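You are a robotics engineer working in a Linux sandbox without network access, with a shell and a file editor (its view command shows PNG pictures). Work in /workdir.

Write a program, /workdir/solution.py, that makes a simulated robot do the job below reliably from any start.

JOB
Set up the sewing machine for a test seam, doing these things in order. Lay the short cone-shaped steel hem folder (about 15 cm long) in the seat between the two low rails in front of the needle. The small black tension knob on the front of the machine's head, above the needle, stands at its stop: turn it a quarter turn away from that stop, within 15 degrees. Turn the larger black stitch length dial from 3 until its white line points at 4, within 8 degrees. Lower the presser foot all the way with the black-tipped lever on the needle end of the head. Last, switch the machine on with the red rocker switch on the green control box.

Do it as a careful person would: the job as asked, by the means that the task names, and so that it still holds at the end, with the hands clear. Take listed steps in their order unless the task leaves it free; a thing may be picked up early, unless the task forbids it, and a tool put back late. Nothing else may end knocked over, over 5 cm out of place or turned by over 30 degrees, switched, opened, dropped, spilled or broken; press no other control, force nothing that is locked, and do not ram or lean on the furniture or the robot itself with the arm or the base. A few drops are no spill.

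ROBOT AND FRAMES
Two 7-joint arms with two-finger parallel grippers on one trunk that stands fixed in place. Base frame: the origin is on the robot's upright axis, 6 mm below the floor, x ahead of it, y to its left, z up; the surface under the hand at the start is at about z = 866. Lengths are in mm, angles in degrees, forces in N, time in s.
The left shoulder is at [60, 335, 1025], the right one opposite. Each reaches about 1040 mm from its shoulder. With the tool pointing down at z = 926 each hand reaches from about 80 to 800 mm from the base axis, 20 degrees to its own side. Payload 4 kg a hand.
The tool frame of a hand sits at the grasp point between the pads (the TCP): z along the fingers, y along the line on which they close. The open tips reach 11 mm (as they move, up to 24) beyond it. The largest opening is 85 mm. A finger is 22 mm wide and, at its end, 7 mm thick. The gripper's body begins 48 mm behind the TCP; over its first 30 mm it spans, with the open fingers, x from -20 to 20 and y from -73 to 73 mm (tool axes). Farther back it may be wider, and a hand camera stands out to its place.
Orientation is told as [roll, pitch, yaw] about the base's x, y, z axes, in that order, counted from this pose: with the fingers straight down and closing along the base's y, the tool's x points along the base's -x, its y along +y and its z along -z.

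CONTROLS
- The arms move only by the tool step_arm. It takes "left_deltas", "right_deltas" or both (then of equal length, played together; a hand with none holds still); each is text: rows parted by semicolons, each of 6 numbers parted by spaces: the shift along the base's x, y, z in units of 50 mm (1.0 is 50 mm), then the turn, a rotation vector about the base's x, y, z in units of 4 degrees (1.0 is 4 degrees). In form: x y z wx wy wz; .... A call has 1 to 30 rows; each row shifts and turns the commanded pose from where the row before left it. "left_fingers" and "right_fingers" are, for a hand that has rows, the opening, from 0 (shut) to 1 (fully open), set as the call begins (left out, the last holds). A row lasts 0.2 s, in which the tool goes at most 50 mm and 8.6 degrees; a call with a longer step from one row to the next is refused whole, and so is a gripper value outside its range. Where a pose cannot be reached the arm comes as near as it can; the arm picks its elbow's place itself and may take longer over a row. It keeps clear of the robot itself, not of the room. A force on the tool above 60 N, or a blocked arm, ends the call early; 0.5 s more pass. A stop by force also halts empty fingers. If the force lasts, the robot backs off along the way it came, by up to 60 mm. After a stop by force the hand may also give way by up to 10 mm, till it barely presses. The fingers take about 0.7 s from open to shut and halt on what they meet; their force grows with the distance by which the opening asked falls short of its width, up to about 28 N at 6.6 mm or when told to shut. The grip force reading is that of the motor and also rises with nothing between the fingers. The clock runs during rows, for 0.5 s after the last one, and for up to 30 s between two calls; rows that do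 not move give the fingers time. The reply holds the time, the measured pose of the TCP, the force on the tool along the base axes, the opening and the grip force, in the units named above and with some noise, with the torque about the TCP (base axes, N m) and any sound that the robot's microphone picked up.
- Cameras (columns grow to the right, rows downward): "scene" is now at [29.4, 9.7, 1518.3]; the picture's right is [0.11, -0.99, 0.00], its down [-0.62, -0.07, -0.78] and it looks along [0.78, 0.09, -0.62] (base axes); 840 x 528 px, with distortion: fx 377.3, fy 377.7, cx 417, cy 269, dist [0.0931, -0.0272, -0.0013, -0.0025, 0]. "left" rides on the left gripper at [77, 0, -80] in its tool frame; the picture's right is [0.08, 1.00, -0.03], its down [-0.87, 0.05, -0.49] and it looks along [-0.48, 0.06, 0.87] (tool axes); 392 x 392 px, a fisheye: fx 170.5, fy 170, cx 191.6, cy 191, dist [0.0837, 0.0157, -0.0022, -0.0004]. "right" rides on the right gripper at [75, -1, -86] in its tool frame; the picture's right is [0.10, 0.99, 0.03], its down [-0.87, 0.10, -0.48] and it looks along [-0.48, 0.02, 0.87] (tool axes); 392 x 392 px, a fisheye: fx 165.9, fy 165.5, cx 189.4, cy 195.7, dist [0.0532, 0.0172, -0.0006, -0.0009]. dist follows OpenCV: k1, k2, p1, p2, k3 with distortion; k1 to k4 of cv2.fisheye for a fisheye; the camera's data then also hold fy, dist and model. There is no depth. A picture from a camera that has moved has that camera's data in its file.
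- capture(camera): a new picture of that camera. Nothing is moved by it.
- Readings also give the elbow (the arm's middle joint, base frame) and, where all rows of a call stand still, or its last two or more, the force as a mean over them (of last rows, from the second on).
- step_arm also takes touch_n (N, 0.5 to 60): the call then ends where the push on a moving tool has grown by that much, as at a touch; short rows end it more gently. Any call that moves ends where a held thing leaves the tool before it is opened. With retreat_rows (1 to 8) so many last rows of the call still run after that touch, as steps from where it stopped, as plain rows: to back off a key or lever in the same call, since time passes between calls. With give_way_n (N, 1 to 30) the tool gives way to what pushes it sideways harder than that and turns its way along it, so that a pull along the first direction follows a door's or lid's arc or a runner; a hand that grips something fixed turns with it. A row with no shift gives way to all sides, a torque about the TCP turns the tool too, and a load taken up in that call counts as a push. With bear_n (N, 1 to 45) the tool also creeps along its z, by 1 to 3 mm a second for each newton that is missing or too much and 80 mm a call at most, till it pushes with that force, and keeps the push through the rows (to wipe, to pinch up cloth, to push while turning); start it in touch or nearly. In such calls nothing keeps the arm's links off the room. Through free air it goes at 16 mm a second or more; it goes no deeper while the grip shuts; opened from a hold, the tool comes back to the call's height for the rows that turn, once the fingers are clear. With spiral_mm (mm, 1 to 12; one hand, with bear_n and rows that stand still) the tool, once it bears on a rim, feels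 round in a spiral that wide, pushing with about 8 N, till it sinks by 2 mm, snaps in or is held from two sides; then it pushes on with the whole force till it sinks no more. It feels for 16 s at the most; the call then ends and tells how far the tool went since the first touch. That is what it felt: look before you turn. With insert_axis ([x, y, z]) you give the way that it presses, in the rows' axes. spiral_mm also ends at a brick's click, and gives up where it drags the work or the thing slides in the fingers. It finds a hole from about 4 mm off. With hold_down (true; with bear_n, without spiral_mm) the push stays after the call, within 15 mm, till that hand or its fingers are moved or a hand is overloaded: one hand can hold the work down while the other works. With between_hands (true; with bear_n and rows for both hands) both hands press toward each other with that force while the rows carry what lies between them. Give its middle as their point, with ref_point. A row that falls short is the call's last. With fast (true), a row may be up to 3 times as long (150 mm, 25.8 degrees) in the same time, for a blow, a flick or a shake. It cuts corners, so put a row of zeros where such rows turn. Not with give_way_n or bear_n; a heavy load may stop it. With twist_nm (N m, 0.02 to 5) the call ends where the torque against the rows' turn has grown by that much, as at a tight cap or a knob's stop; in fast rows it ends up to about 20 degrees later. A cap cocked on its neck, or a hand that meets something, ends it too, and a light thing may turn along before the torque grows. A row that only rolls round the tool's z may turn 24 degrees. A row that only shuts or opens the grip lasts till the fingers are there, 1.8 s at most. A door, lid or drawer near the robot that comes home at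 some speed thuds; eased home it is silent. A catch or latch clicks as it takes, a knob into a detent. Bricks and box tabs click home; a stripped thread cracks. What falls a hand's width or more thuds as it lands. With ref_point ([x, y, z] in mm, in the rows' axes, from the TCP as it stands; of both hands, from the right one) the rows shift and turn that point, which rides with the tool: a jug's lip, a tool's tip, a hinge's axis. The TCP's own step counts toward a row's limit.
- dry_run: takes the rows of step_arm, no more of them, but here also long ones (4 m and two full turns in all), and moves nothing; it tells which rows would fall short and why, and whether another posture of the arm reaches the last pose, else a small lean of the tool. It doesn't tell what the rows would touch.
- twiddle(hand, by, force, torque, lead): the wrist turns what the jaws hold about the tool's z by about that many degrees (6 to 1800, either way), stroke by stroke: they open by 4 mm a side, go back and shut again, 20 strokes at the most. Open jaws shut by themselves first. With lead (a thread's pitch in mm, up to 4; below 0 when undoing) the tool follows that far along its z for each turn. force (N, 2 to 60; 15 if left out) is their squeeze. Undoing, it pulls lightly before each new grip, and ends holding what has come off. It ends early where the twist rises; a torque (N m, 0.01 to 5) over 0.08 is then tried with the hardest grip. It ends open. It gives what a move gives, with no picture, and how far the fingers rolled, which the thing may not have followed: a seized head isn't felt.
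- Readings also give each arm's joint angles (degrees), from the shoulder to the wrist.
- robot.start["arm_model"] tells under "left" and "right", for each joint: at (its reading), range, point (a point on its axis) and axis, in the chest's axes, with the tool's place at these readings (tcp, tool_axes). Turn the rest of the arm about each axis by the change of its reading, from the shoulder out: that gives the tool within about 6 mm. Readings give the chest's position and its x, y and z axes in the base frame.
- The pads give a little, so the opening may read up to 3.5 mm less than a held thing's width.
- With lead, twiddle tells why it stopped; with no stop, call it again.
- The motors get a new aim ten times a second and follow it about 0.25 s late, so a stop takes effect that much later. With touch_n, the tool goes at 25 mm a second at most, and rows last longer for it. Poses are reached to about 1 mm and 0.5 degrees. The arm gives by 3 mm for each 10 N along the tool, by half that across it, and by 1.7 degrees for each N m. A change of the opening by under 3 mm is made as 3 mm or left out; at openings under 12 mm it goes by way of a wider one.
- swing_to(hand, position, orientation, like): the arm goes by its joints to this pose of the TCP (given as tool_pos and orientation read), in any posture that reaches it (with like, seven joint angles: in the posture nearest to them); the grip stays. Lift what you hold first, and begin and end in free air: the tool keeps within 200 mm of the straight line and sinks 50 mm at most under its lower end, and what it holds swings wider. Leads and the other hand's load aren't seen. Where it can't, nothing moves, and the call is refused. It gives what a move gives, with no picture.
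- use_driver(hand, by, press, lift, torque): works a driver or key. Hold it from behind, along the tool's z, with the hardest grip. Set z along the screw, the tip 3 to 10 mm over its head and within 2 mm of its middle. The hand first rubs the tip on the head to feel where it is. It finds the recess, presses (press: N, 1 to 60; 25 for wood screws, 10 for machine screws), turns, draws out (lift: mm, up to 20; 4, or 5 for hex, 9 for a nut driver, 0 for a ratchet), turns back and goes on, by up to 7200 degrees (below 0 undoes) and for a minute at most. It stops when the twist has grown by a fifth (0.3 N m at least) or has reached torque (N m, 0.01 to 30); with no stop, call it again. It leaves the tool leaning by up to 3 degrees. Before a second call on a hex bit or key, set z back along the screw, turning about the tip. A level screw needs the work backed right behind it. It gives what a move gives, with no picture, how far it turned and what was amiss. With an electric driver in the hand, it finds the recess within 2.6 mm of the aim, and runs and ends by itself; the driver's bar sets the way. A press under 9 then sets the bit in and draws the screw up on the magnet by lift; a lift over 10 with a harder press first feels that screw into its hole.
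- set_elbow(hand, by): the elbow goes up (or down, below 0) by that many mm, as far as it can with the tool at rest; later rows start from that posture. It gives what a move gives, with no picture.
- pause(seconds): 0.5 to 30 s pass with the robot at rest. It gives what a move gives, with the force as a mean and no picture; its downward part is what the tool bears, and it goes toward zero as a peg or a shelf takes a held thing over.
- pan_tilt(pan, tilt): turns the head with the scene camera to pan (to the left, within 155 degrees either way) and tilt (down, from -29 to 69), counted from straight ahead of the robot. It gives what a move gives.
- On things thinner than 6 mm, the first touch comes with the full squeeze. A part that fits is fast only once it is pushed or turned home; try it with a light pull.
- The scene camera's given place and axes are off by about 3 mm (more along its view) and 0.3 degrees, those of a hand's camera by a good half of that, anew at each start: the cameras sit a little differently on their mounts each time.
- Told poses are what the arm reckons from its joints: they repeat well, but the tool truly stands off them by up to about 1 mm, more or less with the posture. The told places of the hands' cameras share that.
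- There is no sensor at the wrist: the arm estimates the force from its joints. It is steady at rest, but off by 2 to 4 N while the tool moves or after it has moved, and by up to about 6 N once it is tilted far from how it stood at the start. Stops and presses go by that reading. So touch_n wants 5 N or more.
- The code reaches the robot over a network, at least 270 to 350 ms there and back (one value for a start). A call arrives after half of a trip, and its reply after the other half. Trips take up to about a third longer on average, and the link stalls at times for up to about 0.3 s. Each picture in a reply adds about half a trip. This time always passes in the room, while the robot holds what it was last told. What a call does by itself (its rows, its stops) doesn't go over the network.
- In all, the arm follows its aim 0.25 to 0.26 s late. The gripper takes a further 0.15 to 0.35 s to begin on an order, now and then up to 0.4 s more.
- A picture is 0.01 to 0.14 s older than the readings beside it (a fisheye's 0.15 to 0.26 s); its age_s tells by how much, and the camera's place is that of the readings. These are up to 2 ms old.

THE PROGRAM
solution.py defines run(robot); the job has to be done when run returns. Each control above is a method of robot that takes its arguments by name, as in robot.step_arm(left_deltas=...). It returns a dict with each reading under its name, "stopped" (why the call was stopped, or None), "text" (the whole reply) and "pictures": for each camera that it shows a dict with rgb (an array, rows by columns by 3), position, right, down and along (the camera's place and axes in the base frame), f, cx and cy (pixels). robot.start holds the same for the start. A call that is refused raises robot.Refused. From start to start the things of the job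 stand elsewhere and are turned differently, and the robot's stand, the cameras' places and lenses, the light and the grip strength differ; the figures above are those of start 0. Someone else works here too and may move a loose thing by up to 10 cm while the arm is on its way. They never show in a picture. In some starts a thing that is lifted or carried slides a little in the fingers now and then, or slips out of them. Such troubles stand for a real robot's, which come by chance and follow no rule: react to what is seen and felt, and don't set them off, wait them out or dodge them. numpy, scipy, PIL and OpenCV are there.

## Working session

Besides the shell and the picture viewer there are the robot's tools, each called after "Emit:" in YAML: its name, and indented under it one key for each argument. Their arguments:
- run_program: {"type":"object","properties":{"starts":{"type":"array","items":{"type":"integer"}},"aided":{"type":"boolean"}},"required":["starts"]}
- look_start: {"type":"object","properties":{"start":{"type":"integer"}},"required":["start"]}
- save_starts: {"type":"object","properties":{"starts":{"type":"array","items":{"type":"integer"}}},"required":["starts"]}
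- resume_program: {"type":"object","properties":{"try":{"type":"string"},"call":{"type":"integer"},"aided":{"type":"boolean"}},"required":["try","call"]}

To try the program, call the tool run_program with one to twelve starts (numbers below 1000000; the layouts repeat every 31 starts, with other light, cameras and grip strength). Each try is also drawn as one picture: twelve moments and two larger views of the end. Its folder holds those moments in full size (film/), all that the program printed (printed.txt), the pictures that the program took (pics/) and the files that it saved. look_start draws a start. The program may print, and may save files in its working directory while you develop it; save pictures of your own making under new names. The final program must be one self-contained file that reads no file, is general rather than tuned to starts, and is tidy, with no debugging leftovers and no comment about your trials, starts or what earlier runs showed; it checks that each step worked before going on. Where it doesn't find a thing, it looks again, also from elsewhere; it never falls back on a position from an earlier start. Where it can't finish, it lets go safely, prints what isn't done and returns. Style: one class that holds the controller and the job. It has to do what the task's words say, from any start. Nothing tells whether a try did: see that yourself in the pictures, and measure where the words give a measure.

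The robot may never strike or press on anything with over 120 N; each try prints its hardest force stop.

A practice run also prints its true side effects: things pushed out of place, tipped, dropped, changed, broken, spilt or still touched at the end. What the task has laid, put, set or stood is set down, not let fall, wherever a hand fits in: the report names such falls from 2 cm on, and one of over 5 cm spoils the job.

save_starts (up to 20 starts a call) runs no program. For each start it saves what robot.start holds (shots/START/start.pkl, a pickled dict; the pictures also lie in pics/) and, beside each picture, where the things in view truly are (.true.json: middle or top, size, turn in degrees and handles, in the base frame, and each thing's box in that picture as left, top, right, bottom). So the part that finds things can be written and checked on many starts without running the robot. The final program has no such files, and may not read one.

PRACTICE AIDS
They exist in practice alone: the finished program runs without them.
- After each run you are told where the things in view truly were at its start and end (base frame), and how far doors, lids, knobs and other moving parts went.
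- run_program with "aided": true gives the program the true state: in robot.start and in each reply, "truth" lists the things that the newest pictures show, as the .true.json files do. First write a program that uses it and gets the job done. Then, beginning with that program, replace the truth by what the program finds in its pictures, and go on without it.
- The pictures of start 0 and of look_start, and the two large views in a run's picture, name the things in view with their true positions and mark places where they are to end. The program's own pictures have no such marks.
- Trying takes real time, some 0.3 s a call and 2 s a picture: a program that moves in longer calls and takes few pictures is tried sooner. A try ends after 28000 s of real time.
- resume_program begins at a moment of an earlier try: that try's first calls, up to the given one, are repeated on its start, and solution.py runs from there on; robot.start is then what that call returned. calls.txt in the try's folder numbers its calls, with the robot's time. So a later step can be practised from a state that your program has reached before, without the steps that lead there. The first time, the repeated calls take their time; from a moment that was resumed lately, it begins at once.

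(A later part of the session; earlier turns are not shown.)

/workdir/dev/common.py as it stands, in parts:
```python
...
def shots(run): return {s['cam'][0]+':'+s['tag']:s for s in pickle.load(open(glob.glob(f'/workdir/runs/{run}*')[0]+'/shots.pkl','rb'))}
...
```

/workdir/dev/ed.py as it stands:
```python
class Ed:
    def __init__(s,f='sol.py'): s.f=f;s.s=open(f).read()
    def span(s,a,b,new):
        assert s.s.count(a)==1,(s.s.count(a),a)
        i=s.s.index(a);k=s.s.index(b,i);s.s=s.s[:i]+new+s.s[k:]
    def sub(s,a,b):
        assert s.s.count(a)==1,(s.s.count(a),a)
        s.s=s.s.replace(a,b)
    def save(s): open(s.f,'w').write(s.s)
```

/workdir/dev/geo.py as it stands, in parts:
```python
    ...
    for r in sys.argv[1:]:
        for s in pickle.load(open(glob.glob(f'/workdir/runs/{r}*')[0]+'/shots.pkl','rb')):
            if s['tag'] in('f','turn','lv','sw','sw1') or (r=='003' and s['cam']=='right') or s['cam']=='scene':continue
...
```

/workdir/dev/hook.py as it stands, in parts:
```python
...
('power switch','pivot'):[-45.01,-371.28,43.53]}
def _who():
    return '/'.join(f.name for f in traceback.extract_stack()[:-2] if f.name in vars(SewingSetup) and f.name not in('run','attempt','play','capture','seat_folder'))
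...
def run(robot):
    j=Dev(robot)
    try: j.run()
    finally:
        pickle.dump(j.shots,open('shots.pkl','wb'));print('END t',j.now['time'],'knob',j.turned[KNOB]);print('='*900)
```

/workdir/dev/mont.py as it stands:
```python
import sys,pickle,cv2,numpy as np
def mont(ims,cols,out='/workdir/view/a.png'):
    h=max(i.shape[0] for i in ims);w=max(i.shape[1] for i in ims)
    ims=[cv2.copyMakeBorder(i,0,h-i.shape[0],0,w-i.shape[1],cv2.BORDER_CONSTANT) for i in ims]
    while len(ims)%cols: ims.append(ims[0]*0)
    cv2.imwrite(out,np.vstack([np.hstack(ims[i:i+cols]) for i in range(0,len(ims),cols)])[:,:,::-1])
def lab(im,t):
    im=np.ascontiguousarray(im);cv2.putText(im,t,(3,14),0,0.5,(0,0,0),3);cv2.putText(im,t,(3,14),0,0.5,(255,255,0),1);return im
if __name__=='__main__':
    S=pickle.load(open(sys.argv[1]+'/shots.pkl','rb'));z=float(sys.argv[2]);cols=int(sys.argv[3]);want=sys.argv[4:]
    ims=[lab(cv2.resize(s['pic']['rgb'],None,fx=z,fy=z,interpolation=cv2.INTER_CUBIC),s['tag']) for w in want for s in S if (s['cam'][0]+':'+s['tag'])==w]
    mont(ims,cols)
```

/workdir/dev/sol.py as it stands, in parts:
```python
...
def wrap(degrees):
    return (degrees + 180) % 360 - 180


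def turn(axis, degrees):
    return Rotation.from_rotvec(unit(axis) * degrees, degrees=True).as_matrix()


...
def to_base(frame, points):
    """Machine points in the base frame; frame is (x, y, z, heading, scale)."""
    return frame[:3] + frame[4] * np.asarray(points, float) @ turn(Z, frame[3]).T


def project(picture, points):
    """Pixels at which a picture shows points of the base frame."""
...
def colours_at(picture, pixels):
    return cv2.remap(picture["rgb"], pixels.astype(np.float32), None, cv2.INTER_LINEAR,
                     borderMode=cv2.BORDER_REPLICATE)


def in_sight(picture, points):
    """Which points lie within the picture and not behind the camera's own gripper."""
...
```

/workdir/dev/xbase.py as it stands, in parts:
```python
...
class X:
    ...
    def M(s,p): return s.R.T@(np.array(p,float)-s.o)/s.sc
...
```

Emit:
run_program:
  starts: [13,22,28,17,26,9]
  aided: true

```text
start 13: the program ran to its end; ended at 286 s after 122 calls; force stops 0; side effects: none; picture: runs/008_start13/film.png
truly, at the start (base frame, mm): short hem folder middle [370.0, -356.0, 874.0], turned -168.0 degrees; folder seat top [593.0, -196.0, 866.0], turned -90.0 degrees; thread tension knob middle [631.0, -204.0, 978.0], turned to 0.0 degrees (shut 0.0, open 180.0); stitch length dial middle [622.0, -439.0, 988.0], turned to 40.0 degrees (shut 0.0, open 120.0); presser foot lever middle [664.0, -132.0, 1012.0], turned to 60.0 degrees (shut 0.0, open 60.0); power switch middle [595.0, -573.0, 911.0], turned to -12.0 degrees (shut -12.0, open 12.0); flat screwdriver middle [499.0, -428.0, 880.0], turned -125.0 degrees; bobbin winder lever middle [684.0, -403.0, 1102.0], turned to 36.0 degrees (shut 36.0, open -14.0); lid middle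 [460.0, -621.0, 990.0], turned 8.0 degrees; reverse lever middle [609.0, -424.0, 930.0], turned to -0.0 degrees (shut 0.0, open 22.0); canvas test swatch middle [534.0, 66.0, 866.0], its own corners [[434.0, 98.0, 865.0], [438.0, 31.0, 865.0], [632.0, 38.0, 866.0], [629.0, 103.0, 865.0]], 100% lying open; oil bottle middle [460.0, -621.0, 929.0], turned 8.0 degrees; handwheel middle [689.0, -547.0, 1043.0], turned to 0.0 degrees (shut 0.0, open 360.0)
truly, at the end (base frame, mm): short hem folder middle [589.0, -198.0, 876.0], turned 180.0 degrees; folder seat top [593.0, -196.0, 866.0], turned -90.0 degrees; thread tension knob middle [631.0, -204.0, 978.0], turned to 88.6 degrees (shut 0.0, open 180.0); stitch length dial middle [622.0, -439.0, 988.0], turned to 79.8 degrees (shut 0.0, open 120.0); presser foot lever middle [660.0, -132.0, 961.0], turned to -0.0 degrees (shut 0.0, open 60.0); power switch middle [596.0, -573.0, 911.0], turned to 12.0 degrees (shut -12.0, open 12.0); lid middle [460.0, -621.0, 990.0], turned 8.0 degrees; oil bottle middle [460.0, -621.0, 929.0], turned 8.0 degrees; sew button middle [596.0, -630.0, 912.0], slid to -0.0 (shut 0.0, open 5.0); handwheel middle [689.0, -547.0, 1043.0], turned to 0.0 degrees (shut 0.0, open 360.0); flat screwdriver middle [499.0, -428.0, 880.0], turned -125.0 degrees; reverse lever middle [609.0, -424.0, 930.0], turned to -0.0 degrees (shut 0.0, open 22.0); bobbin winder lever middle [684.0, -403.0, 1102.0], turned to 36.0 degrees (shut 36.0, open -14.0); cut tape length middle [467.0, -807.0, 865.0], its own corners [[497.0, -681.0, 865.0], [435.0, -681.0, 865.0], [437.0, -934.0, 865.0], [498.0, -933.0, 865.0]], 100% lying open; control box cable middle [687.0, -544.0, 870.0]; empty bobbin middle [658.0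, -793.0, 870.0], turned -43.0 degrees
truly, parts that move: thread tension knob turns from 0 (shut) to 180 (open) degrees: 0 at the start, 0 to 88.6 on the way, 88.6 at the end; stitch length dial turns from 0 (shut) to 120 (open) degrees: 40 at the start, 40 to 79.8 on the way, 79.8 at the end; presser foot lever turns from 0 (shut) to 60 (open) degrees: 60 at the start, -0 to 60 on the way, -0 at the end; power switch turns from -12 (shut) to 12 (open) degrees: -12 at the start, -12 to 12 on the way, 12 at the end; bobbin winder lever turns from 36 (shut) to -14 (open) degrees: 36 at the start, 36 to 36 on the way, 36 at the end; reverse lever turns from 0 (shut) to 22 (open) degrees: -0 at the start, -0 to -0 on the way, -0 at the end; handwheel turns from 0 (shut) to 360 (open) degrees: 0 at the start, 0 to 0 on the way, 0 at the end; presser foot slides from 0 (shut) to 14 (open) mm: 11.6 at the start, -0 to 11.6 on the way, -0 at the end
7] [ 0.5 -0.1  0.7] [0.9 0.  0.8]
  t267 r switch_on/move [-113.8 -371.6  110.1] F1 w 0.0 q [-43, 20, -6, 105, -29, 35, 59] ez555  
ALIGN 22 right True 37 0.4s [ 638.3 -203.8  865.5    0.5] 0.993 err [-0.1 -0.3  0.6] [0.5 0.1 0.6] [0.8 0.2 0.8]
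  t270 r switch_on/move [ -34.3 -371.    83.1] F3 w 0.0 q [-34, 29, -4, 96, -26, 32, 51] ez527  
  t271 r switch_on/press_home/shift [ -34.3 -370.7   81.4] F1 w 0.0 q [-35, 29, -4, 96, -26, 32, 52] ez527  
  t272 r switch_on/press_home/shift [ -34.1 -371.    79.2] F1 w 0.0 q [-35, 29, -4, 96, -26, 31, 52] ez526  
  t274 r switch_on/press_home/shift [ -34.  -370.9   78.9] F5 w 0.0 q [-35, 29, -4, 96, -26, 31, 52] ez526  
  t275 r switch_on/press_home/shift [ -33.1 -370.8   77.6] F5 w 0.0 q [-35, 29, -4, 96, -26, 31, 52] ez526  
  t276 r switch_on/press_home/shift [ -34.1 -371.    73.1] F4 w 0.0 q [-35, 30, -5, 97, -27, 30, 53] ez526  EXTRA {'heard': 'click'}
  t278 r switch_on/press_home/shift [ -34.1 -370.9   73.1] F7 w 0.0 q [-35, 30, -5, 97, -27, 30, 53] ez526  
  t279 r switch_on/press_home/shift [ -34.1 -370.9   73.1] F9 w 0.0 q [-35, 30, -5, 97, -27, 30, 53] ez526  
  t280 r switch_on/shift [ -34.9 -370.7   96.7] F3 w 0.0 q [-34, 28, -3, 95, -25, 34, 50] ez531  
  t282 r switch_on/move [-112.8 -370.7  110.4] F2 w 0.0 q [-43, 20, -6, 105, -29, 35, 59] ez556  
ANGLE rocker_outline 6
  t284 r switch_on/move [ -87.8 -372.5  150. ] F2 w 0.0 q [-39, 19, -4, 97, -24, 41, 51] ez556  
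  t286 r withdraw/move [-200.  -372.   236.7] F1 w 0.0 q [-52, 3, -2, 104, -33, 54, 66] ez580  
The machine is set up.
END t 285.7 knob 89.48952117645351
====================================================================================================================================================================================================================================================================================================================================================================================================================================================================================================================================================================================================================================================================================================================================================================================================================================================================================================================================

start 22: the program ran to its end; ended at 295 s after 124 calls; force stops 0; side effects: none; picture: runs/008_start22/film.png
truly, at the start (base frame, mm): short hem folder middle [651.0, -70.0, 878.0], turned 23.0 degrees; folder seat top [899.0, 85.0, 870.0], turned -85.0 degrees; thread tension knob middle [937.0, 81.0, 983.0], turned to 0.0 degrees (shut 0.0, open 180.0); stitch length dial middle [947.0, -156.0, 992.0], turned to 40.0 degrees (shut 0.0, open 120.0); presser foot lever middle [965.0, 156.0, 1016.0], turned to 59.2 degrees (shut 0.0, open 60.0); power switch middle [931.0, -294.0, 914.0], turned to -12.0 degrees (shut -12.0, open 12.0); lid middle [726.0, 238.0, 994.0], turned -29.0 degrees
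truly, at the end (base frame, mm): short hem folder middle [892.0, 84.0, 879.0], turned -175.0 degrees; folder seat top [899.0, 85.0, 870.0], turned -85.0 degrees; thread tension knob middle [937.0, 81.0, 983.0], turned to 89.8 degrees (shut 0.0, open 180.0); stitch length dial middle [947.0, -156.0, 992.0], turned to 80.6 degrees (shut 0.0, open 120.0); presser foot lever middle [961.0, 155.0, 966.0], turned to -0.0 degrees (shut 0.0, open 60.0); power switch middle [932.0, -294.0, 914.0], turned to 12.0 degrees (shut -12.0, open 12.0); flat screwdriver middle [719.0, -277.0, 883.0], turned -48.0 degrees; sew button middle [937.0, -350.0, 915.0], slid to -0.0 (shut 0.0, open 5.0); cut tape length middle [821.0, -539.0, 869.0], its own corners [[841.0, -410.0, 869.0], [779.0, -415.0, 869.0], [801.0, -669.0, 869.0], [863.0, -664.0, 869.0]], 100% lying open; reverse lever middle [934.0, -142.0, 935.0], turned to -0.0 degrees (shut 0.0, open 22.0); handwheel middle [1023.0, -259.0, 1048.0], turned to 0.0 degrees (shut 0.0, open 360.0); bobbin winder lever middle [1007.0, -115.0, 1108.0], turned to 36.0 degrees (shut 36.0, open -14.0)
truly, parts that move: thread tension knob turns from 0 (shut) to 180 (open) degrees: 0 at the start, 0 to 89.8 on the way, 89.8 at the end; stitch length dial turns from 0 (shut) to 120 (open) degrees: 40 at the start, 40 to 80.6 on the way, 80.6 at the end; presser foot lever turns from 0 (shut) to 60 (open) degrees: 59.2 at the start, -0 to 59.2 on the way, -0 at the end; power switch turns from -12 (shut) to 12 (open) degrees: -12 at the start, -12 to 12 on the way, 12 at the end; reverse lever turns from 0 (shut) to 22 (open) degrees: -0 at the start, -0 to -0 on the way, -0 at the end; bobbin winder lever turns from 36 (shut) to -14 (open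) degrees: 36 at the start, 36 to 36 on the way, 36 at the end; presser foot slides from 0 (shut) to 14 (open) mm: 11.6 at the start, -0 to 11.6 on the way, -0 at the end; bobbin slide plate slides from 0 (shut) to 80 (open) mm: 0 at the start, 0 to 0 on the way, 0 at the end
e 38 0.5s [944.4  81.3 868.4   5. ] 1.004 err [-0.6 -0.6  0.1] [-0.  -0.3  0.1] [ 0.3 -0.2  0.1]
  t276 r switch_on/move [ -39.4 -371.3   83.3] F4 w 0.0 q [2, 63, 1, 30, -4, 49, 5] ez348  
  t277 r switch_on/press_home/shift [ -39.5 -371.5   81.7] F4 w 0.0 q [2, 63, 1, 31, -4, 48, 5] ez348  
  t278 r switch_on/press_home/shift [ -39.5 -371.5   79.2] F4 w 0.0 q [2, 63, 1, 31, -4, 48, 5] ez347  
  t280 r switch_on/press_home/shift [ -39.3 -371.4   78.2] F3 w 0.0 q [2, 63, 1, 32, -4, 48, 5] ez348  
  t281 r switch_on/press_home/shift [ -39.2 -371.3   77.9] F3 w 0.0 q [2, 63, 1, 32, -4, 47, 5] ez348  
  t282 r switch_on/press_home/shift [ -39.  -371.2   77. ] F3 w 0.0 q [2, 63, 1, 32, -4, 47, 5] ez348  
  t284 r switch_on/press_home/shift [ -38.2 -371.3   76.1] F3 w 0.0 q [2, 63, 1, 32, -4, 46, 5] ez349  
  t285 r switch_on/press_home/shift [ -39.1 -371.2   73.2] F4 w 0.0 q [2, 63, 1, 33, -4, 46, 5] ez349  EXTRA {'heard': 'click'}
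  t286 r switch_on/press_home/shift [ -39.1 -371.2   73.2] F5 w 0.0 q [2, 63, 1, 33, -4, 46, 5] ez349  
  t288 r switch_on/press_home/shift [ -39.1 -371.2   73.2] F8 w 0.0 q [2, 63, 1, 34, -4, 45, 5] ez350  
  t289 r switch_on/shift [ -40.  -371.2   91.1] F3 w 0.0 q [2, 63, 1, 29, -4, 50, 5] ez349  
  t291 r switch_on/move [-117.2 -371.6  110.7] F3 w 0.0 q [1, 47, 0, 60, -4, 35, 6] ez444  
ANGLE rocker_outline 4
  t293 r switch_on/move [ -90.7 -370.6  148. ] F3 w 0.0 q [2, 50, 1, 46, -4, 46, 5] ez425  
  t295 r withdraw/move [-341.2 -371.8  237.8] F4 w 0.0 q [-3, 13, -2, 91, -5, 41, 9] ez567  
The machine is set up.
END t 295.3 knob 90.0999572029673
====================================================================================================================================================================================================================================================================================================================================================================================================================================================================================================================================================================================================================================================================================================================================================================================================================================================================================================================================

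start 28: the program ran to its end; ended at 239 s after 117 calls; force stops 0; side effects: none; picture: runs/008_start28/film.png
truly, at the start (base frame, mm): short hem folder middle [386.0, -250.0, 919.0], turned 103.0 degrees; folder seat top [756.0, -371.0, 911.0], turned -131.0 degrees; thread tension knob middle [780.0, -403.0, 1030.0], turned to 0.0 degrees (shut 0.0, open 180.0); stitch length dial middle [608.0, -583.0, 1040.0], turned to 40.0 degrees (shut 0.0, open 120.0); presser foot lever middle [857.0, -369.0, 1064.0], turned to 58.9 degrees (shut 0.0, open 60.0); power switch middle [492.0, -671.0, 958.0], turned to -12.0 degrees (shut -12.0, open 12.0); flat screwdriver middle [490.0, -464.0, 925.0], turned -136.0 degrees; reverse lever middle [608.0, -562.0, 979.0], turned to -0.0 degrees (shut 0.0, open 22.0); bobbin winder lever middle [683.0, -599.0, 1161.0], turned to 36.0 degrees (shut 36.0, open -14.0); handwheel middle [585.0, -715.0, 1099.0], turned to 0.0 degrees (shut 0.0, open 360.0); sew button middle [453.0, -716.0, 959.0], slid to -0.0 (shut 0.0, open 5.0)
truly, at the end (base frame, mm): short hem folder middle [753.0, -365.0, 921.0], turned 139.0 degrees; folder seat top [756.0, -371.0, 911.0], turned -131.0 degrees; thread tension knob middle [780.0, -403.0, 1030.0], turned to 88.9 degrees (shut 0.0, open 180.0); stitch length dial middle [608.0, -583.0, 1040.0], turned to 80.5 degrees (shut 0.0, open 120.0); presser foot lever middle [854.0, -367.0, 1012.0], turned to -0.0 degrees (shut 0.0, open 60.0); power switch middle [493.0, -671.0, 958.0], turned to 12.0 degrees (shut -12.0, open 12.0); sew button middle [453.0, -716.0, 959.0], slid to -0.0 (shut 0.0, open 5.0); handwheel middle [585.0, -715.0, 1099.0], turned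 to 0.0 degrees (shut 0.0, open 360.0); flat screwdriver middle [490.0, -464.0, 925.0], turned -136.0 degrees; reverse lever middle [608.0, -562.0, 979.0], turned to -0.0 degrees (shut 0.0, open 22.0); bobbin winder lever middle [683.0, -599.0, 1161.0], turned to 36.0 degrees (shut 36.0, open -14.0); cut tape length middle [225.0, -765.0, 910.0], its own corners [[338.0, -686.0, 910.0], [289.0, -643.0, 910.0], [112.0, -845.0, 910.0], [161.0, -888.0, 910.0]], 100% lying open; control box cable middle [585.0, -712.0, 915.0]; empty bobbin middle [416.0, -902.0, 915.0], turned -79.0 degrees
truly, parts that move: thread tension knob turns from 0 (shut) to 180 (open) degrees: 0 at the start, 0 to 88.9 on the way, 88.9 at the end; stitch length dial turns from 0 (shut) to 120 (open) degrees: 40 at the start, 40 to 80.6 on the way, 80.5 at the end; presser foot lever turns from 0 (shut) to 60 (open) degrees: 58.9 at the start, -0 to 58.9 on the way, -0 at the end; power switch turns from -12 (shut) to 12 (open) degrees: -12 at the start, -12 to 12 on the way, 12 at the end; reverse lever turns from 0 (shut) to 22 (open) degrees: -0 at the start, -0 to -0 on the way, -0 at the end; bobbin winder lever turns from 36 (shut) to -14 (open) degrees: 36 at the start, 36 to 36 on the way, 36 at the end; handwheel turns from 0 (shut) to 360 (open) degrees: 0 at the start, 0 to 0 on the way, 0 at the end; sew button slides from 0 (shut) to 5 (open) mm: -0 at the start, -0 to -0 on the way, -0 at the end
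  0.8 -0.3] [ 0.6  0.5 -0.3] [ 0.8  0.2 -0.3]
  t220 r switch_on/move [-112.3 -371.9  109.4] F3 w 0.0 q [-30, 6, 7, 112, 2, 31, -5] ez534  
ALIGN 22 right True 37 0.4s [ 786.7 -407.3  909.2  -41.2] 1.055 err [ 0.2  0.9 -0.3] [ 0.5  0.6 -0.3] [ 0.6  0.3 -0.3]
  t224 r switch_on/move [ -34.4 -371.    81.7] F2 w 0.0 q [-32, 19, 7, 102, -2, 30, -2] ez514  
  t225 r switch_on/press_home/shift [ -34.4 -371.    79.1] F2 w 0.0 q [-32, 19, 7, 102, -2, 29, -2] ez513  
  t226 r switch_on/press_home/shift [ -34.2 -370.8   78.2] F3 w 0.0 q [-32, 19, 7, 102, -2, 29, -2] ez513  
  t227 r switch_on/press_home/shift [ -34.2 -370.9   78. ] F6 w 0.0 q [-32, 19, 7, 102, -2, 28, -2] ez513  
  t228 r switch_on/press_home/shift [ -33.4 -370.8   76.6] F7 w 0.0 q [-32, 19, 6, 103, -2, 28, -2] ez513  
  t230 r switch_on/press_home/shift [ -34.9 -371.1   72.6] F7 w 0.0 q [-33, 19, 6, 103, -2, 27, -2] ez512  EXTRA {'heard': 'click'}
  t231 r switch_on/press_home/shift [ -34.9 -371.1   72.7] F10 w 0.0 q [-33, 19, 6, 103, -2, 27, -2] ez512  
  t232 r switch_on/press_home/shift [ -35.  -371.1   72.6] F13 w 0.0 q [-33, 19, 6, 103, -2, 27, -2] ez512  
  t234 r switch_on/shift [ -34.6 -370.8   94.2] F1 w 0.0 q [-32, 18, 7, 100, -2, 32, -2] ez516  
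  t235 r switch_on/move [-112.5 -371.   108.3] F2 w 0.0 q [-28, 7, 8, 112, 4, 32, -8] ez534  
ANGLE rocker_outline 4
  t237 r switch_on/move [ -87.2 -371.4  149. ] F2 w 0.0 q [-29, 8, 8, 102, 1, 41, -5] ez533  
  t239 r withdraw/move [-220.5 -371.7  241.6] F1 w 0.0 q [-30, -18, 2, 109, 7, 54, -11] ez517  
The machine is set up.
END t 238.9 knob 89.69989389561236
====================================================================================================================================================================================================================================================================================================================================================================================================================================================================================================================================================================================================================================================================================================================================================================================================================================================================================================================================

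start 17: the program ran to its end; ended at 365 s after 171 calls; force stops 0; side effects: none; picture: runs/008_start17/film.png
truly, at the start (base frame, mm): short hem folder middle [282.0, 174.0, 863.0], turned -14.0 degrees; folder seat top [631.0, 230.0, 856.0], turned -92.0 degrees; thread tension knob middle [668.0, 221.0, 966.0], turned to 0.0 degrees (shut 0.0, open 180.0); stitch length dial middle [648.0, -11.0, 976.0], turned to 40.0 degrees (shut 0.0, open 120.0); presser foot lever middle [704.0, 290.0, 999.0], turned to 59.3 degrees (shut 0.0, open 60.0); power switch middle [615.0, -142.0, 899.0], turned to -12.0 degrees (shut -12.0, open 12.0); bobbin winder lever middle [711.0, 21.0, 1089.0], turned to 36.0 degrees (shut 36.0, open -14.0); flat screwdriver middle [506.0, -134.0, 869.0], turned -77.0 degrees; lid middle [550.0, -299.0, 978.0], turned -98.0 degrees; handwheel middle [709.0, -121.0, 1031.0], turned to 0.0 degrees (shut 0.0, open 360.0); reverse lever middle [636.0, 4.0, 919.0], turned to -0.0 degrees (shut 0.0, open 22.0); sew button middle [613.0, -198.0, 900.0], slid to -0.0 (shut 0.0, open 5.0); oil bottle middle [550.0, -299.0, 918.0], turned -98.0 degrees; canvas test swatch middle [585.0, 491.0, 856.0], its own corners [[489.0, 528.0, 855.0], [489.0, 462.0, 855.0], [681.0, 459.0, 855.0], [681.0, 524.0, 855.0]], 100% lying open
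truly, at the end (base frame, mm): short hem folder middle [628.0, 230.0, 865.0], turned 178.0 degrees; folder seat top [631.0, 230.0, 856.0], turned -92.0 degrees; thread tension knob middle [668.0, 221.0, 966.0], turned to 89.5 degrees (shut 0.0, open 180.0); stitch length dial middle [648.0, -11.0, 976.0], turned to 80.2 degrees (shut 0.0, open 120.0); presser foot lever middle [700.0, 290.0, 950.0], turned to -0.0 degrees (shut 0.0, open 60.0); power switch middle [616.0, -142.0, 899.0], turned to 12.0 degrees (shut -12.0, open 12.0); lid middle [550.0, -299.0, 978.0], turned -98.0 degrees; flat screwdriver middle [506.0, -134.0, 869.0], turned -77.0 degrees; sew button middle [613.0, -198.0, 900.0], slid to -0.0 (shut 0.0, open 5.0); handwheel middle [709.0, -121.0, 1031.0], turned to 0.0 degrees (shut 0.0, open 360.0); oil bottle middle [550.0, -299.0, 918.0], turned -98.0 degrees; reverse lever middle [636.0, 4.0, 919.0], turned to -0.0 degrees (shut 0.0, open 22.0); bobbin winder lever middle [711.0, 21.0, 1089.0], turned to 36.0 degrees (shut 36.0, open -14.0); cut tape length middle [477.0, -367.0, 855.0], its own corners [[512.0, -244.0, 855.0], [452.0, -241.0, 855.0], [441.0, -491.0, 855.0], [502.0, -493.0, 855.0]], 100% lying open; control box cable middle [707.0, -118.0, 860.0]; empty bobbin middle [702.0, -272.0, 860.0], turned -113.0 degrees
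truly, parts that move: thread tension knob turns from 0 (shut) to 180 (open) degrees: 0 at the start, 0 to 89.5 on the way, 89.5 at the end; stitch length dial turns from 0 (shut) to 120 (open) degrees: 40 at the start, 40 to 80.2 on the way, 80.2 at the end; presser foot lever turns from 0 (shut) to 60 (open) degrees: 59.3 at the start, -0 to 59.3 on the way, -0 at the end; power switch turns from -12 (shut) to 12 (open) degrees: -12 at the start, -12 to 12 on the way, 12 at the end; bobbin winder lever turns from 36 (shut) to -14 (open) degrees: 36 at the start, 36 to 36 on the way, 36 at the end; handwheel turns from 0 (shut) to 360 (open) degrees: 0 at the start, 0 to 0 on the way, 0 at the end; reverse lever turns from 0 (shut) to 22 (open) degrees: -0 at the start, -0 to -0 on the way, -0 at the end; sew button slides from 0 (shut) to 5 (open) mm: -0 at the start, -0 to -0 on the way, -0 at the end
13, 108, 33, 49, -62] ez590  
PLAN switch_on 60 0.0s
  t347 r switch_on/move [ -86.8 -371.5  149.9] F1 w 0.0 q [22, 19, -9, 100, 30, 38, -51] ez568  
ALIGN 31 right True 42 0.4s [675.4 220.7 855.   -2.4] 0.984 err [0.  0.  0.9] [ 0.5 -0.2  0.9] [ 0.8 -0.4  0.8]
  t349 r switch_on/move [-112.8 -371.7  110.8] F1 w 0.0 q [26, 20, -6, 108, 35, 32, -60] ez567  
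ALIGN 32 right True 41 0.4s [675.4 220.7 855.   -2.3] 0.984 err [0.  0.  0.9] [ 0.6 -0.2  0.9] [ 0.8 -0.4  0.8]
  t352 r switch_on/move [ -34.9 -371.    83.7] F2 w 0.0 q [22, 29, -5, 98, 34, 30, -54] ez538  
  t353 r switch_on/press_home/shift [ -35.2 -371.4   81.5] F2 w 0.0 q [22, 29, -5, 98, 34, 30, -54] ez537  
  t355 r switch_on/press_home/shift [ -34.9 -370.9   79.8] F3 w 0.0 q [22, 29, -5, 98, 34, 30, -54] ez537  
  t356 r switch_on/press_home/shift [ -35.7 -371.1   75.4] F2 w 0.0 q [22, 30, -5, 98, 34, 29, -55] ez536  EXTRA {'heard': 'click'}
  t357 r switch_on/press_home/shift [ -35.3 -371.1   74.6] F2 w 0.0 q [22, 30, -4, 99, 34, 29, -55] ez535  
  t358 r switch_on/press_home/shift [ -35.4 -371.1   74.6] F6 w 0.0 q [22, 30, -4, 99, 34, 29, -55] ez535  
  t360 r switch_on/shift [ -35.9 -371.2  102.1] F2 w 0.0 q [21, 28, -7, 96, 32, 33, -52] ez543  
  t362 r switch_on/move [-112.7 -371.7  110.6] F1 w 0.0 q [27, 19, -4, 108, 35, 31, -60] ez567  
ANGLE rocker_outline 4
  t363 r switch_on/move [ -87.4 -370.2  150.2] F2 w 0.0 q [23, 19, -7, 100, 29, 39, -51] ez567  
  t365 r withdraw/move [-200.8 -370.6  236.2] F2 w 0.0 q [31, 1, -10, 108, 32, 48, -61] ez591  
The machine is set up.
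END t 365.0 knob 89.67987079026683
====================================================================================================================================================================================================================================================================================================================================================================================================================================================================================================================================================================================================================================================================================================================================================================================================================================================================================================================================

start 26: the program ran to its end; ended at 202 s after 98 calls; force stops 0; side effects: none; picture: runs/008_start26/film.png
truly, at the start (base frame, mm): short hem folder middle [753.0, 198.0, 869.0], turned 161.0 degrees; folder seat top [824.0, 304.0, 862.0], turned -91.0 degrees; thread tension knob middle [861.0, 295.0, 973.0], turned to 0.0 degrees (shut 0.0, open 180.0); stitch length dial middle [846.0, 60.0, 983.0], turned to 40.0 degrees (shut 0.0, open 120.0); presser foot lever middle [895.0, 366.0, 1006.0], turned to 58.6 degrees (shut 0.0, open 60.0); power switch middle [816.0, -73.0, 906.0], turned to -12.0 degrees (shut -12.0, open 12.0); flat screwdriver middle [612.0, -16.0, 875.0], turned -90.0 degrees; lid middle [599.0, 388.0, 985.0], turned 17.0 degrees
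truly, at the end (base frame, mm): short hem folder middle [818.0, 304.0, 871.0], turned 179.0 degrees; folder seat top [824.0, 304.0, 862.0], turned -91.0 degrees; thread tension knob middle [861.0, 295.0, 973.0], turned to 89.7 degrees (shut 0.0, open 180.0); stitch length dial middle [846.0, 60.0, 983.0], turned to 80.6 degrees (shut 0.0, open 120.0); presser foot lever middle [892.0, 366.0, 957.0], turned to -0.0 degrees (shut 0.0, open 60.0); power switch middle [817.0, -73.0, 906.0], turned to 12.0 degrees (shut -12.0, open 12.0); flat screwdriver middle [612.0, -16.0, 875.0], turned -90.0 degrees; sew button middle [815.0, -130.0, 907.0], slid to -0.0 (shut 0.0, open 5.0); handwheel middle [910.0, -49.0, 1038.0], turned to 0.0 degrees (shut 0.0, open 360.0); reverse lever middle [834.0, 76.0, 926.0], turned to -0.0 degrees (shut 0.0, open 22.0); cut tape length middle [682.0, -304.0, 860.0], its own corners [[715.0, -178.0, 860.0], [653.0, -177.0, 860.0], [649.0, -430.0, 860.0], [710.0, -431.0, 860.0]], 100% lying open; bobbin winder lever middle [909.0, 95.0, 1098.0], turned to 36.0 degrees (shut 36.0, open -14.0); empty bobbin middle [842.0, -211.0, 865.0], turned -35.0 degrees; control box cable middle [909.0, -47.0, 865.0]
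truly, parts that move: thread tension knob turns from 0 (shut) to 180 (open) degrees: 0 at the start, 0 to 89.7 on the way, 89.7 at the end; stitch length dial turns from 0 (shut) to 120 (open) degrees: 40 at the start, 40 to 80.6 on the way, 80.6 at the end; presser foot lever turns from 0 (shut) to 60 (open) degrees: 58.6 at the start, -0 to 58.6 on the way, -0 at the end; power switch turns from -12 (shut) to 12 (open) degrees: -12 at the start, -12 to 12 on the way, 12 at the end; bobbin winder lever turns from 36 (shut) to -14 (open) degrees: 36 at the start, 36 to 36 on the way, 36 at the end; reverse lever turns from 0 (shut) to 22 (open) degrees: -0 at the start, -0 to -0 on the way, -0 at the end; presser foot slides from 0 (shut) to 14 (open) mm: 11.3 at the start, -0 to 11.3 on the way, -0 at the end; bobbin slide plate slides from 0 (shut) to 80 (open) mm: 0 at the start, 0 to 0 on the way, 0 at the end
1 -1.5  0.3] [-0.9 -1.5  0.3] [-0.7 -1.5  0.3]
  t183 r switch_on/move [-113.5 -371.2  109.9] F1 w 0.0 q [25, 44, -1, 64, 20, 47, -37] ez469  
ALIGN 18 right True 45 0.4s [867.4 293.7 860.1  -1.1] 0.995 err [-1.1 -1.5  0.3] [-0.8 -1.5  0.3] [-0.7 -1.5  0.3]
  t186 r switch_on/move [ -35.1 -370.8   83.8] F3 w 0.0 q [22, 57, -3, 41, 17, 56, -30] ez394  
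  t187 r switch_on/press_home/shift [ -35.2 -371.2   80.7] F3 w 0.0 q [22, 57, -3, 41, 17, 56, -30] ez393  
  t188 r switch_on/press_home/shift [ -34.9 -371.1   80. ] F4 w 0.0 q [22, 57, -3, 41, 17, 55, -31] ez393  
  t190 r switch_on/press_home/shift [ -34.4 -371.3   79.1] F5 w 0.0 q [22, 57, -3, 41, 17, 55, -31] ez393  
  t191 r switch_on/press_home/shift [ -33.7 -371.3   77.8] F6 w 0.0 q [22, 57, -2, 42, 18, 54, -31] ez393  
  t192 r switch_on/press_home/shift [ -35.  -371.7   75.3] F5 w 0.0 q [22, 57, -2, 42, 18, 54, -31] ez393  EXTRA {'heard': 'click'}
  t193 r switch_on/press_home/shift [ -35.1 -371.7   75.3] F8 w 0.0 q [22, 57, -2, 42, 18, 54, -31] ez393  
  t194 r switch_on/press_home/shift [ -35.1 -371.7   75.3] F10 w 0.0 q [22, 57, -2, 42, 18, 54, -31] ez394  
  t196 r switch_on/shift [ -35.4 -371.2   95.6] F2 w 0.0 q [22, 57, -3, 39, 17, 58, -30] ez396  
  t197 r switch_on/move [-112.9 -371.2  110.6] F2 w 0.0 q [25, 44, -1, 62, 18, 48, -36] ez468  
ANGLE rocker_outline 4
  t199 r switch_on/move [ -87.8 -371.7  149.5] F2 w 0.0 q [24, 46, -2, 51, 17, 57, -32] ez455  
  t202 r withdraw/move [-266.  -372.   236.7] F3 w 0.0 q [37, 19, 2, 84, 25, 50, -48] ez563  
The machine is set up.
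END t 201.9 knob 89.63559095945496
====================================================================================================================================================================================================================================================================================================================================================================================================================================================================================================================================================================================================================================================================================================================================================================================================================================================================================================================================

start 9: the program ran to its end; ended at 294 s after 133 calls; force stops 0; side effects: none; picture: runs/008_start9/film.png
truly, at the start (base frame, mm): short hem folder middle [692.0, 101.0, 876.0], turned 48.0 degrees; folder seat top [765.0, 258.0, 869.0], turned -85.0 degrees; thread tension knob middle [803.0, 254.0, 981.0], turned to 0.0 degrees (shut 0.0, open 180.0); stitch length dial middle [814.0, 17.0, 991.0], turned to 40.0 degrees (shut 0.0, open 120.0); presser foot lever middle [830.0, 328.0, 1014.0], turned to 59.2 degrees (shut 0.0, open 60.0); power switch middle [799.0, -120.0, 913.0], turned to -12.0 degrees (shut -12.0, open 12.0); flat screwdriver middle [682.0, -84.0, 882.0], turned -59.0 degrees; canvas test swatch middle [682.0, 516.0, 869.0], its own corners [[580.0, 540.0, 868.0], [589.0, 473.0, 868.0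], [783.0, 496.0, 868.0], [774.0, 562.0, 868.0]], 100% lying open
truly, at the end (base frame, mm): short hem folder middle [757.0, 258.0, 878.0], turned -175.0 degrees; folder seat top [765.0, 258.0, 869.0], turned -85.0 degrees; thread tension knob middle [803.0, 254.0, 981.0], turned to 89.7 degrees (shut 0.0, open 180.0); stitch length dial middle [814.0, 17.0, 991.0], turned to 81.1 degrees (shut 0.0, open 120.0); presser foot lever middle [826.0, 328.0, 964.0], turned to -0.0 degrees (shut 0.0, open 60.0); power switch middle [800.0, -120.0, 913.0], turned to 12.0 degrees (shut -12.0, open 12.0); flat screwdriver middle [682.0, -84.0, 882.0], turned -59.0 degrees; sew button middle [805.0, -177.0, 914.0], slid to -0.0 (shut 0.0, open 5.0); handwheel middle [891.0, -85.0, 1047.0], turned to 0.0 degrees (shut 0.0, open 360.0); reverse lever middle [800.0, 31.0, 933.0], turned to -0.0 degrees (shut 0.0, open 22.0); bobbin winder lever middle [874.0, 58.0, 1106.0], turned to 36.0 degrees (shut 36.0, open -14.0); lid middle [911.0, -232.0, 993.0], turned -88.0 degrees; empty bobbin middle [828.0, -258.0, 872.0], turned -119.0 degrees; cut tape length middle [691.0, -366.0, 868.0], its own corners [[710.0, -236.0, 868.0], [648.0, -242.0, 868.0], [672.0, -495.0, 868.0], [733.0, -490.0, 868.0]], 100% lying open; oil bottle middle [911.0, -232.0, 932.0], turned -88.0 degrees; control box cable middle [889.0, -83.0, 872.0]
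truly, parts that move: thread tension knob turns from 0 (shut) to 180 (open) degrees: 0 at the start, 0 to 89.7 on the way, 89.7 at the end; stitch length dial turns from 0 (shut) to 120 (open) degrees: 40 at the start, 40 to 81.1 on the way, 81.1 at the end; presser foot lever turns from 0 (shut) to 60 (open) degrees: 59.2 at the start, -0 to 59.2 on the way, -0 at the end; power switch turns from -12 (shut) to 12 (open) degrees: -12 at the start, -12 to 12 on the way, 12 at the end; bobbin winder lever turns from 36 (shut) to -14 (open) degrees: 36 at the start, 36 to 36 on the way, 36 at the end; reverse lever turns from 0 (shut) to 22 (open) degrees: -0 at the start, -0 to -0 on the way, -0 at the end; presser foot slides from 0 (shut) to 14 (open) mm: 11.5 at the start, -0 to 11.5 on the way, -0 at the end; bobbin slide plate slides from 0 (shut) to 80 (open) mm: 0 at the start, 0 to 0 on the way, 0 at the end
[20, 38, 0, 73, 12, 40, -21] ez491  
ALIGN 24 right True 44 0.4s [809.1 254.  867.2   5.4] 1.002 err [-1.3 -0.5  0.2] [-0.8 -0.6  0.2] [-0.5 -0.7  0.1]
  t276 r switch_on/move [ -34.7 -371.2   83.1] F2 w 0.0 q [18, 50, -1, 55, 10, 46, -18] ez429  
  t277 r switch_on/press_home/shift [ -35.1 -371.1   81. ] F2 w 0.0 q [18, 50, -1, 55, 10, 46, -18] ez429  
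  t279 r switch_on/press_home/shift [ -35.1 -371.    78.9] F2 w 0.0 q [18, 50, -1, 55, 10, 46, -18] ez429  
  t280 r switch_on/press_home/shift [ -35.  -371.    78.9] F4 w 0.0 q [18, 50, -1, 55, 10, 46, -18] ez429  
  t281 r switch_on/press_home/shift [ -34.9 -371.    78.6] F6 w 0.0 q [18, 50, -1, 56, 10, 45, -18] ez429  
  t283 r switch_on/press_home/shift [ -33.8 -371.3   76.6] F5 w 0.0 q [18, 50, -1, 56, 10, 45, -18] ez428  
  t284 r switch_on/press_home/shift [ -33.8 -371.    73.3] F3 w 0.0 q [18, 50, -1, 56, 10, 44, -18] ez427  EXTRA {'heard': 'click'}
  t285 r switch_on/press_home/shift [ -33.7 -371.1   73.3] F5 w 0.0 q [18, 50, -1, 56, 10, 44, -18] ez427  
  t287 r switch_on/press_home/shift [ -33.1 -371.    73.1] F7 w 0.0 q [18, 50, -1, 56, 10, 44, -18] ez427  
  t288 r switch_on/shift [ -34.8 -370.3   94.5] F2 w 0.0 q [18, 49, -1, 54, 10, 48, -18] ez432  
  t290 r switch_on/move [-113.  -371.9  110.2] F3 w 0.0 q [20, 38, 0, 73, 11, 40, -21] ez491  
ANGLE rocker_outline 4
  t292 r switch_on/move [ -88.1 -371.4  148.8] F1 w 0.0 q [19, 40, -1, 62, 10, 50, -19] ez482  
  t294 r withdraw/move [-228.5 -371.3  236.8] F1 w 0.0 q [25, 15, 1, 88, 15, 43, -27] ez564  
The machine is set up.
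END t 293.6 knob 89.78406310309674
====================================================================================================================================================================================================================================================================================================================================================================================================================================================================================================================================================================================================================================================================================================================================================================================================================================================================================================================================
```

```bash
cd /workdir/dev && python3 - <<'EOF'
from ed import Ed
h=Ed('hook.py')
h.sub("def _who():",'''import builtins
_LOG=open('log.txt','w')
def print(*a):
    builtins.print(*a,file=_LOG,flush=True)
    if str(a[0]).startswith(('Trouble','Not done')): builtins.print(*a)
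def _who():''')
h.sub(";print('='*900)","")
h.save()
EOF
grep -h -E "PLAN|DRY|REFUSED|Trouble|STOP" ../runs/008_start17/printed.txt | cut -c1-230 | sed 's/q \[.*ez[0-9]*//' ; grep -c -E "DRY|REFUSED|Trouble" ../runs/008*/printed.txt
cat > data.py <<'EOF'
import glob,pickle,numpy as np,cv2,os
from sol import *
from mont import mont,lab
np.set_printoptions(precision=1,suppress=True,linewidth=220)
def load(pattern):
    out=[]
    for d in sorted(glob.glob('/workdir/runs/'+pattern)):
        if not os.path.exists(d+'/shots.pkl'): continue
        for i,s in enumerate(pickle.load(open(d+'/shots.pkl','rb'))):
            s['id']='%s:%d'%(d.split('/')[-1].replace('_start','/'),i);out.append(s)
    return out
def tm(F,p): return (np.array(p)-F[:3])@turn(Z,F[3])/F[4]
def true_lie(s,F=None):
    F=s['F'] if F is None else F
    f=s['T'].get('short hem folder')
    return None if f is None else np.r_[tm(F,f['centre'])[:2],wrap(f['yaw']+180-F[3])]
def fl(s): return dict(s['pic'],rgb=s['pic']['rgb'].astype(np.float32))
def crop(s,P,half,zoom,draw=None):
    p=s['pic'];c=project(p,P);M=np.array([[zoom,0,zoom*(half-c[0])],[0,zoom,zoom*(half-c[1])]])
    im=cv2.warpAffine(p['rgb'],M,(int(2*half*zoom),)*2,flags=cv2.INTER_CUBIC)
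    if draw is not None:
        for u in project(p,draw): cv2.circle(im,tuple(np.round(M@np.r_[u,1]).astype(int).tolist()),1,(0,255,255),-1)
    return lab(im,s['id'])
EOF
python3 - <<'EOF'
from data import *
S=load('008*')
seat=[s for s in S if s['tag']=='shift_folder/look_at_machine' and abs(true_lie(s)[0]+50)<20]
tab=[s for s in S if s['tag']=='shift_folder/look_at_machine' and abs(true_lie(s)[0]+50)>20][::3]
ims=[crop(s,np.array(s['T']['short hem folder']['centre']),70,2.2) for s in seat[:6]+tab[:6]]
mont(ims,6)
EOF
```

```text
PLAN find_machine  0.0s
PLAN shift_folder ('tool z', [-0.0, 0.0, -1.0], 'x', [-1.0, 0.0, 0.0], 'goal', array([-200.,    0.,    0.])) 0.3s
  t54 l shift_folder/pick_folder/shift [-373.4  -74.    19.7] F2 w 55.2  STOP stopped in row 9 (left hand): the force on the tool changed by as much as was asked; the commanded pose now li 
  t62 l shift_folder/carry_folder/move [-315.9  -62.1   62.2] F2 w 26.8  STOP stopped in row 11 (left hand): the held thing left the tool; the commanded pose is now the measured one 
PLAN shift_folder ('tool z', [-0.0, 0.0, -1.0], 'x', [-1.0, 0.0, 0.0], 'goal', array([-200.,    0.,    0.])) 0.3s
  t84 l shift_folder/pick_folder/shift [-320.1  -68.4   19.7] F2 w 55.2  STOP stopped in row 8 (left hand): the force on the tool changed by as much as was asked; the commanded pose now li 
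PLAN shift_folder ('tool z', [-0.0, 0.0, -1.0], 'x', [-1.0, 0.0, 0.0], 'goal', array([-200.,    0.,    0.])) 0.3s
  t105 l shift_folder/pick_folder/shift [-235.3  -84.2   19.8] F2 w 55.2  STOP stopped in row 9 (left hand): the force on the tool changed by as much as was asked; the commanded pose now li 
  t123 l shift_folder/release_folder/shift [-224.7    5.2   24.4] F3 w 38.0  STOP stopped in row 21 (left hand): the force on the tool changed by as much as was asked; the commanded pose now
PLAN shift_folder ('tool z', [0.57, 0.0, -0.82], 'x', [0.8, 0.0, 0.6], 'goal', array([-50. ,   7.6,   0. ])) 0.1s
  t156 r shift_folder/pick_folder/shift [-228.1    6.2   23.4] F2 w 55.2  STOP stopped in row 9 (right hand): the force on the tool changed by as much as was asked; the commanded pose now l 
  t164 r shift_folder/carry_folder/move [-79.6  11.9  64.1] F2 w 0.0  STOP stopped in row 10 (right hand): the held thing left the tool; the commanded pose is now the measured one 
PLAN shift_folder ('tool z', [0.57, 0.0, -0.82], 'x', [0.8, 0.0, 0.6], 'goal', array([-50. ,   7.6,   0. ])) 0.3s
  t200 l shift_folder/pick_folder/shift [-105.3   12.    24.2] F2 w 55.2  STOP stopped in row 8 (left hand): the force on the tool changed by as much as was asked; the commanded pose now li 
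  t215 l shift_folder/release_folder/shift [-78.8  11.7  28. ] F2 w 38.0  STOP stopped in row 20 (left hand): the force on the tool changed by as much as was asked; the commanded pose now l 
PLAN turn_knob/face_control ('tool z', [0.98, 0.0, -0.17], 'x', [0.2, 0.0, 1.0], 'goal', [(array([599.2, 221.6, 968.9]), array([[ 0.1, -0. ,  1. ],
PLAN set_dial/face_control ('tool z', [1.0, 0.0, 0.0], 'x', [0.0, 0.0, 1.0], 'goal', [(array([589.8,  -8.4, 976.8]), array([[-0. , -0. ,  1. ],
PLAN lower_foot 42 0.0s
PLAN switch_on 60 0.0s
../runs/008_start13/printed.txt:0
../runs/008_start17/printed.txt:0
../runs/008_start22/printed.txt:0
../runs/008_start26/printed.txt:0
../runs/008_start28/printed.txt:0
../runs/008_start9/printed.txt:0
```

View /workdir/view/a.png

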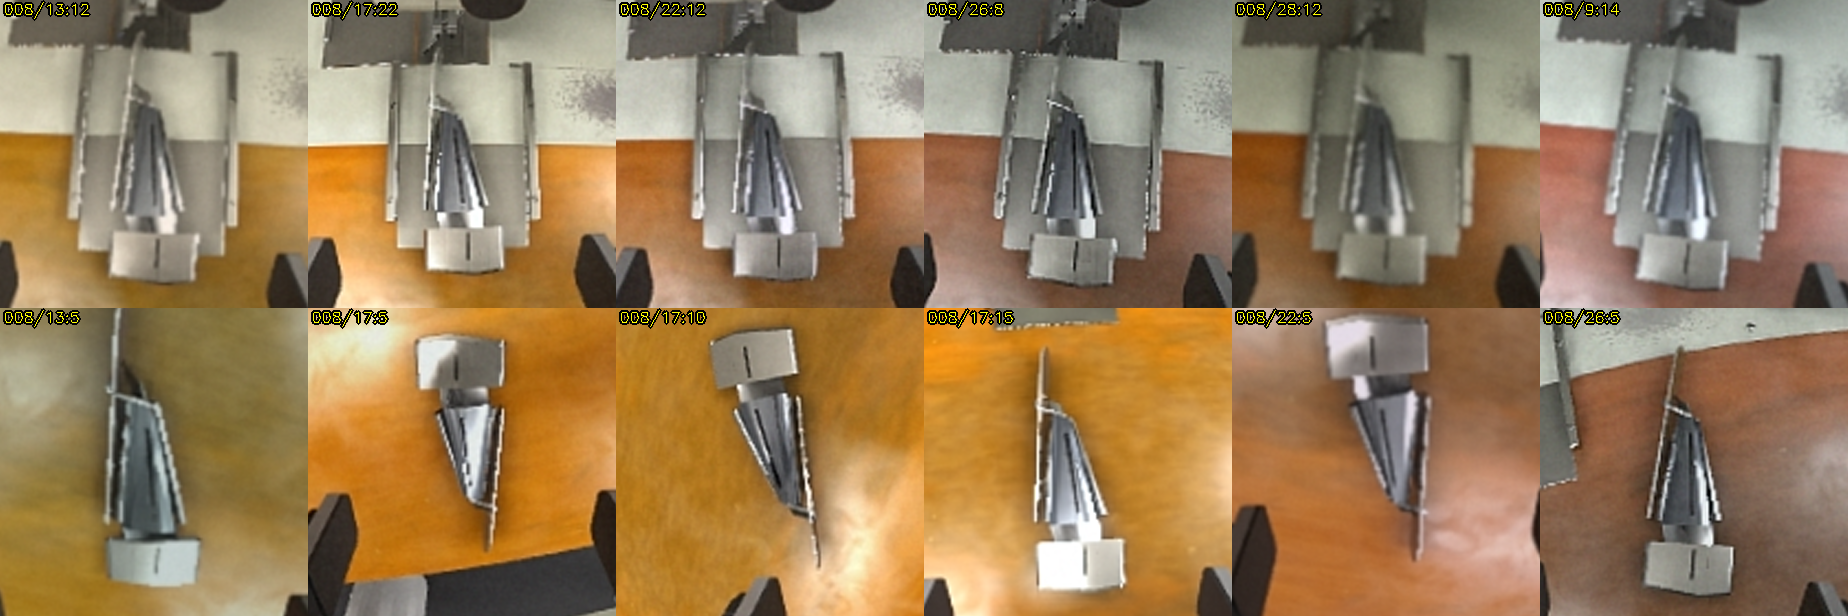

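```bash
cd /workdir/dev && cat > v2.py <<'EOF'
from data import *
S=load('008*')+load('006_start1')
def steel(p,F,c,half=130,res=2.0):
    xs=np.arange(half,-half,-res);U,V=np.meshgrid(xs,xs)
    P=to_base(F,np.stack([V+c[0],U+c[1],U*0+6],-1))
    rgb=cv2.GaussianBlur(colours_at(p,project(p,P)),(0,0),0.8);seen=in_sight(p,P)
    w=(rgb[...,0]-rgb[...,2])/(rgb.sum(-1)+60)
    bg=cv2.morphologyEx(cv2.GaussianBlur(w,(0,0),1),cv2.MORPH_CLOSE,cv2.getStructuringElement(cv2.MORPH_ELLIPSE,(27,27)))
    w0=np.percentile(w[seen],1)
    m=np.clip((bg-w)/(np.maximum(bg-w0,0)*0.7+0.03),0,1)*seen
    return rgb,m
seat=[s for s in S if s['tag']=='shift_folder/look_at_machine' and abs(true_lie(s)[0]+50)<40]
tab=[s for s in S if s['tag']=='shift_folder/look_at_machine' and abs(true_lie(s)[0]+50)>40][::5]
sc=[s for s in S if s['tag']=='find_machine/head_views']
ims=[]
for s in seat[:8]+tab[:4]+sc[:4]:
    rgb,m=steel(fl(s),s['F'],true_lie(s))
    ims.append(lab(cv2.resize(np.vstack([rgb,np.dstack([m*255]*3)]).astype(np.uint8),None,fx=1.7,fy=1.7),s['id']))
mont(ims,8)
EOF
python3 v2.py
```

```text
(no output)
```

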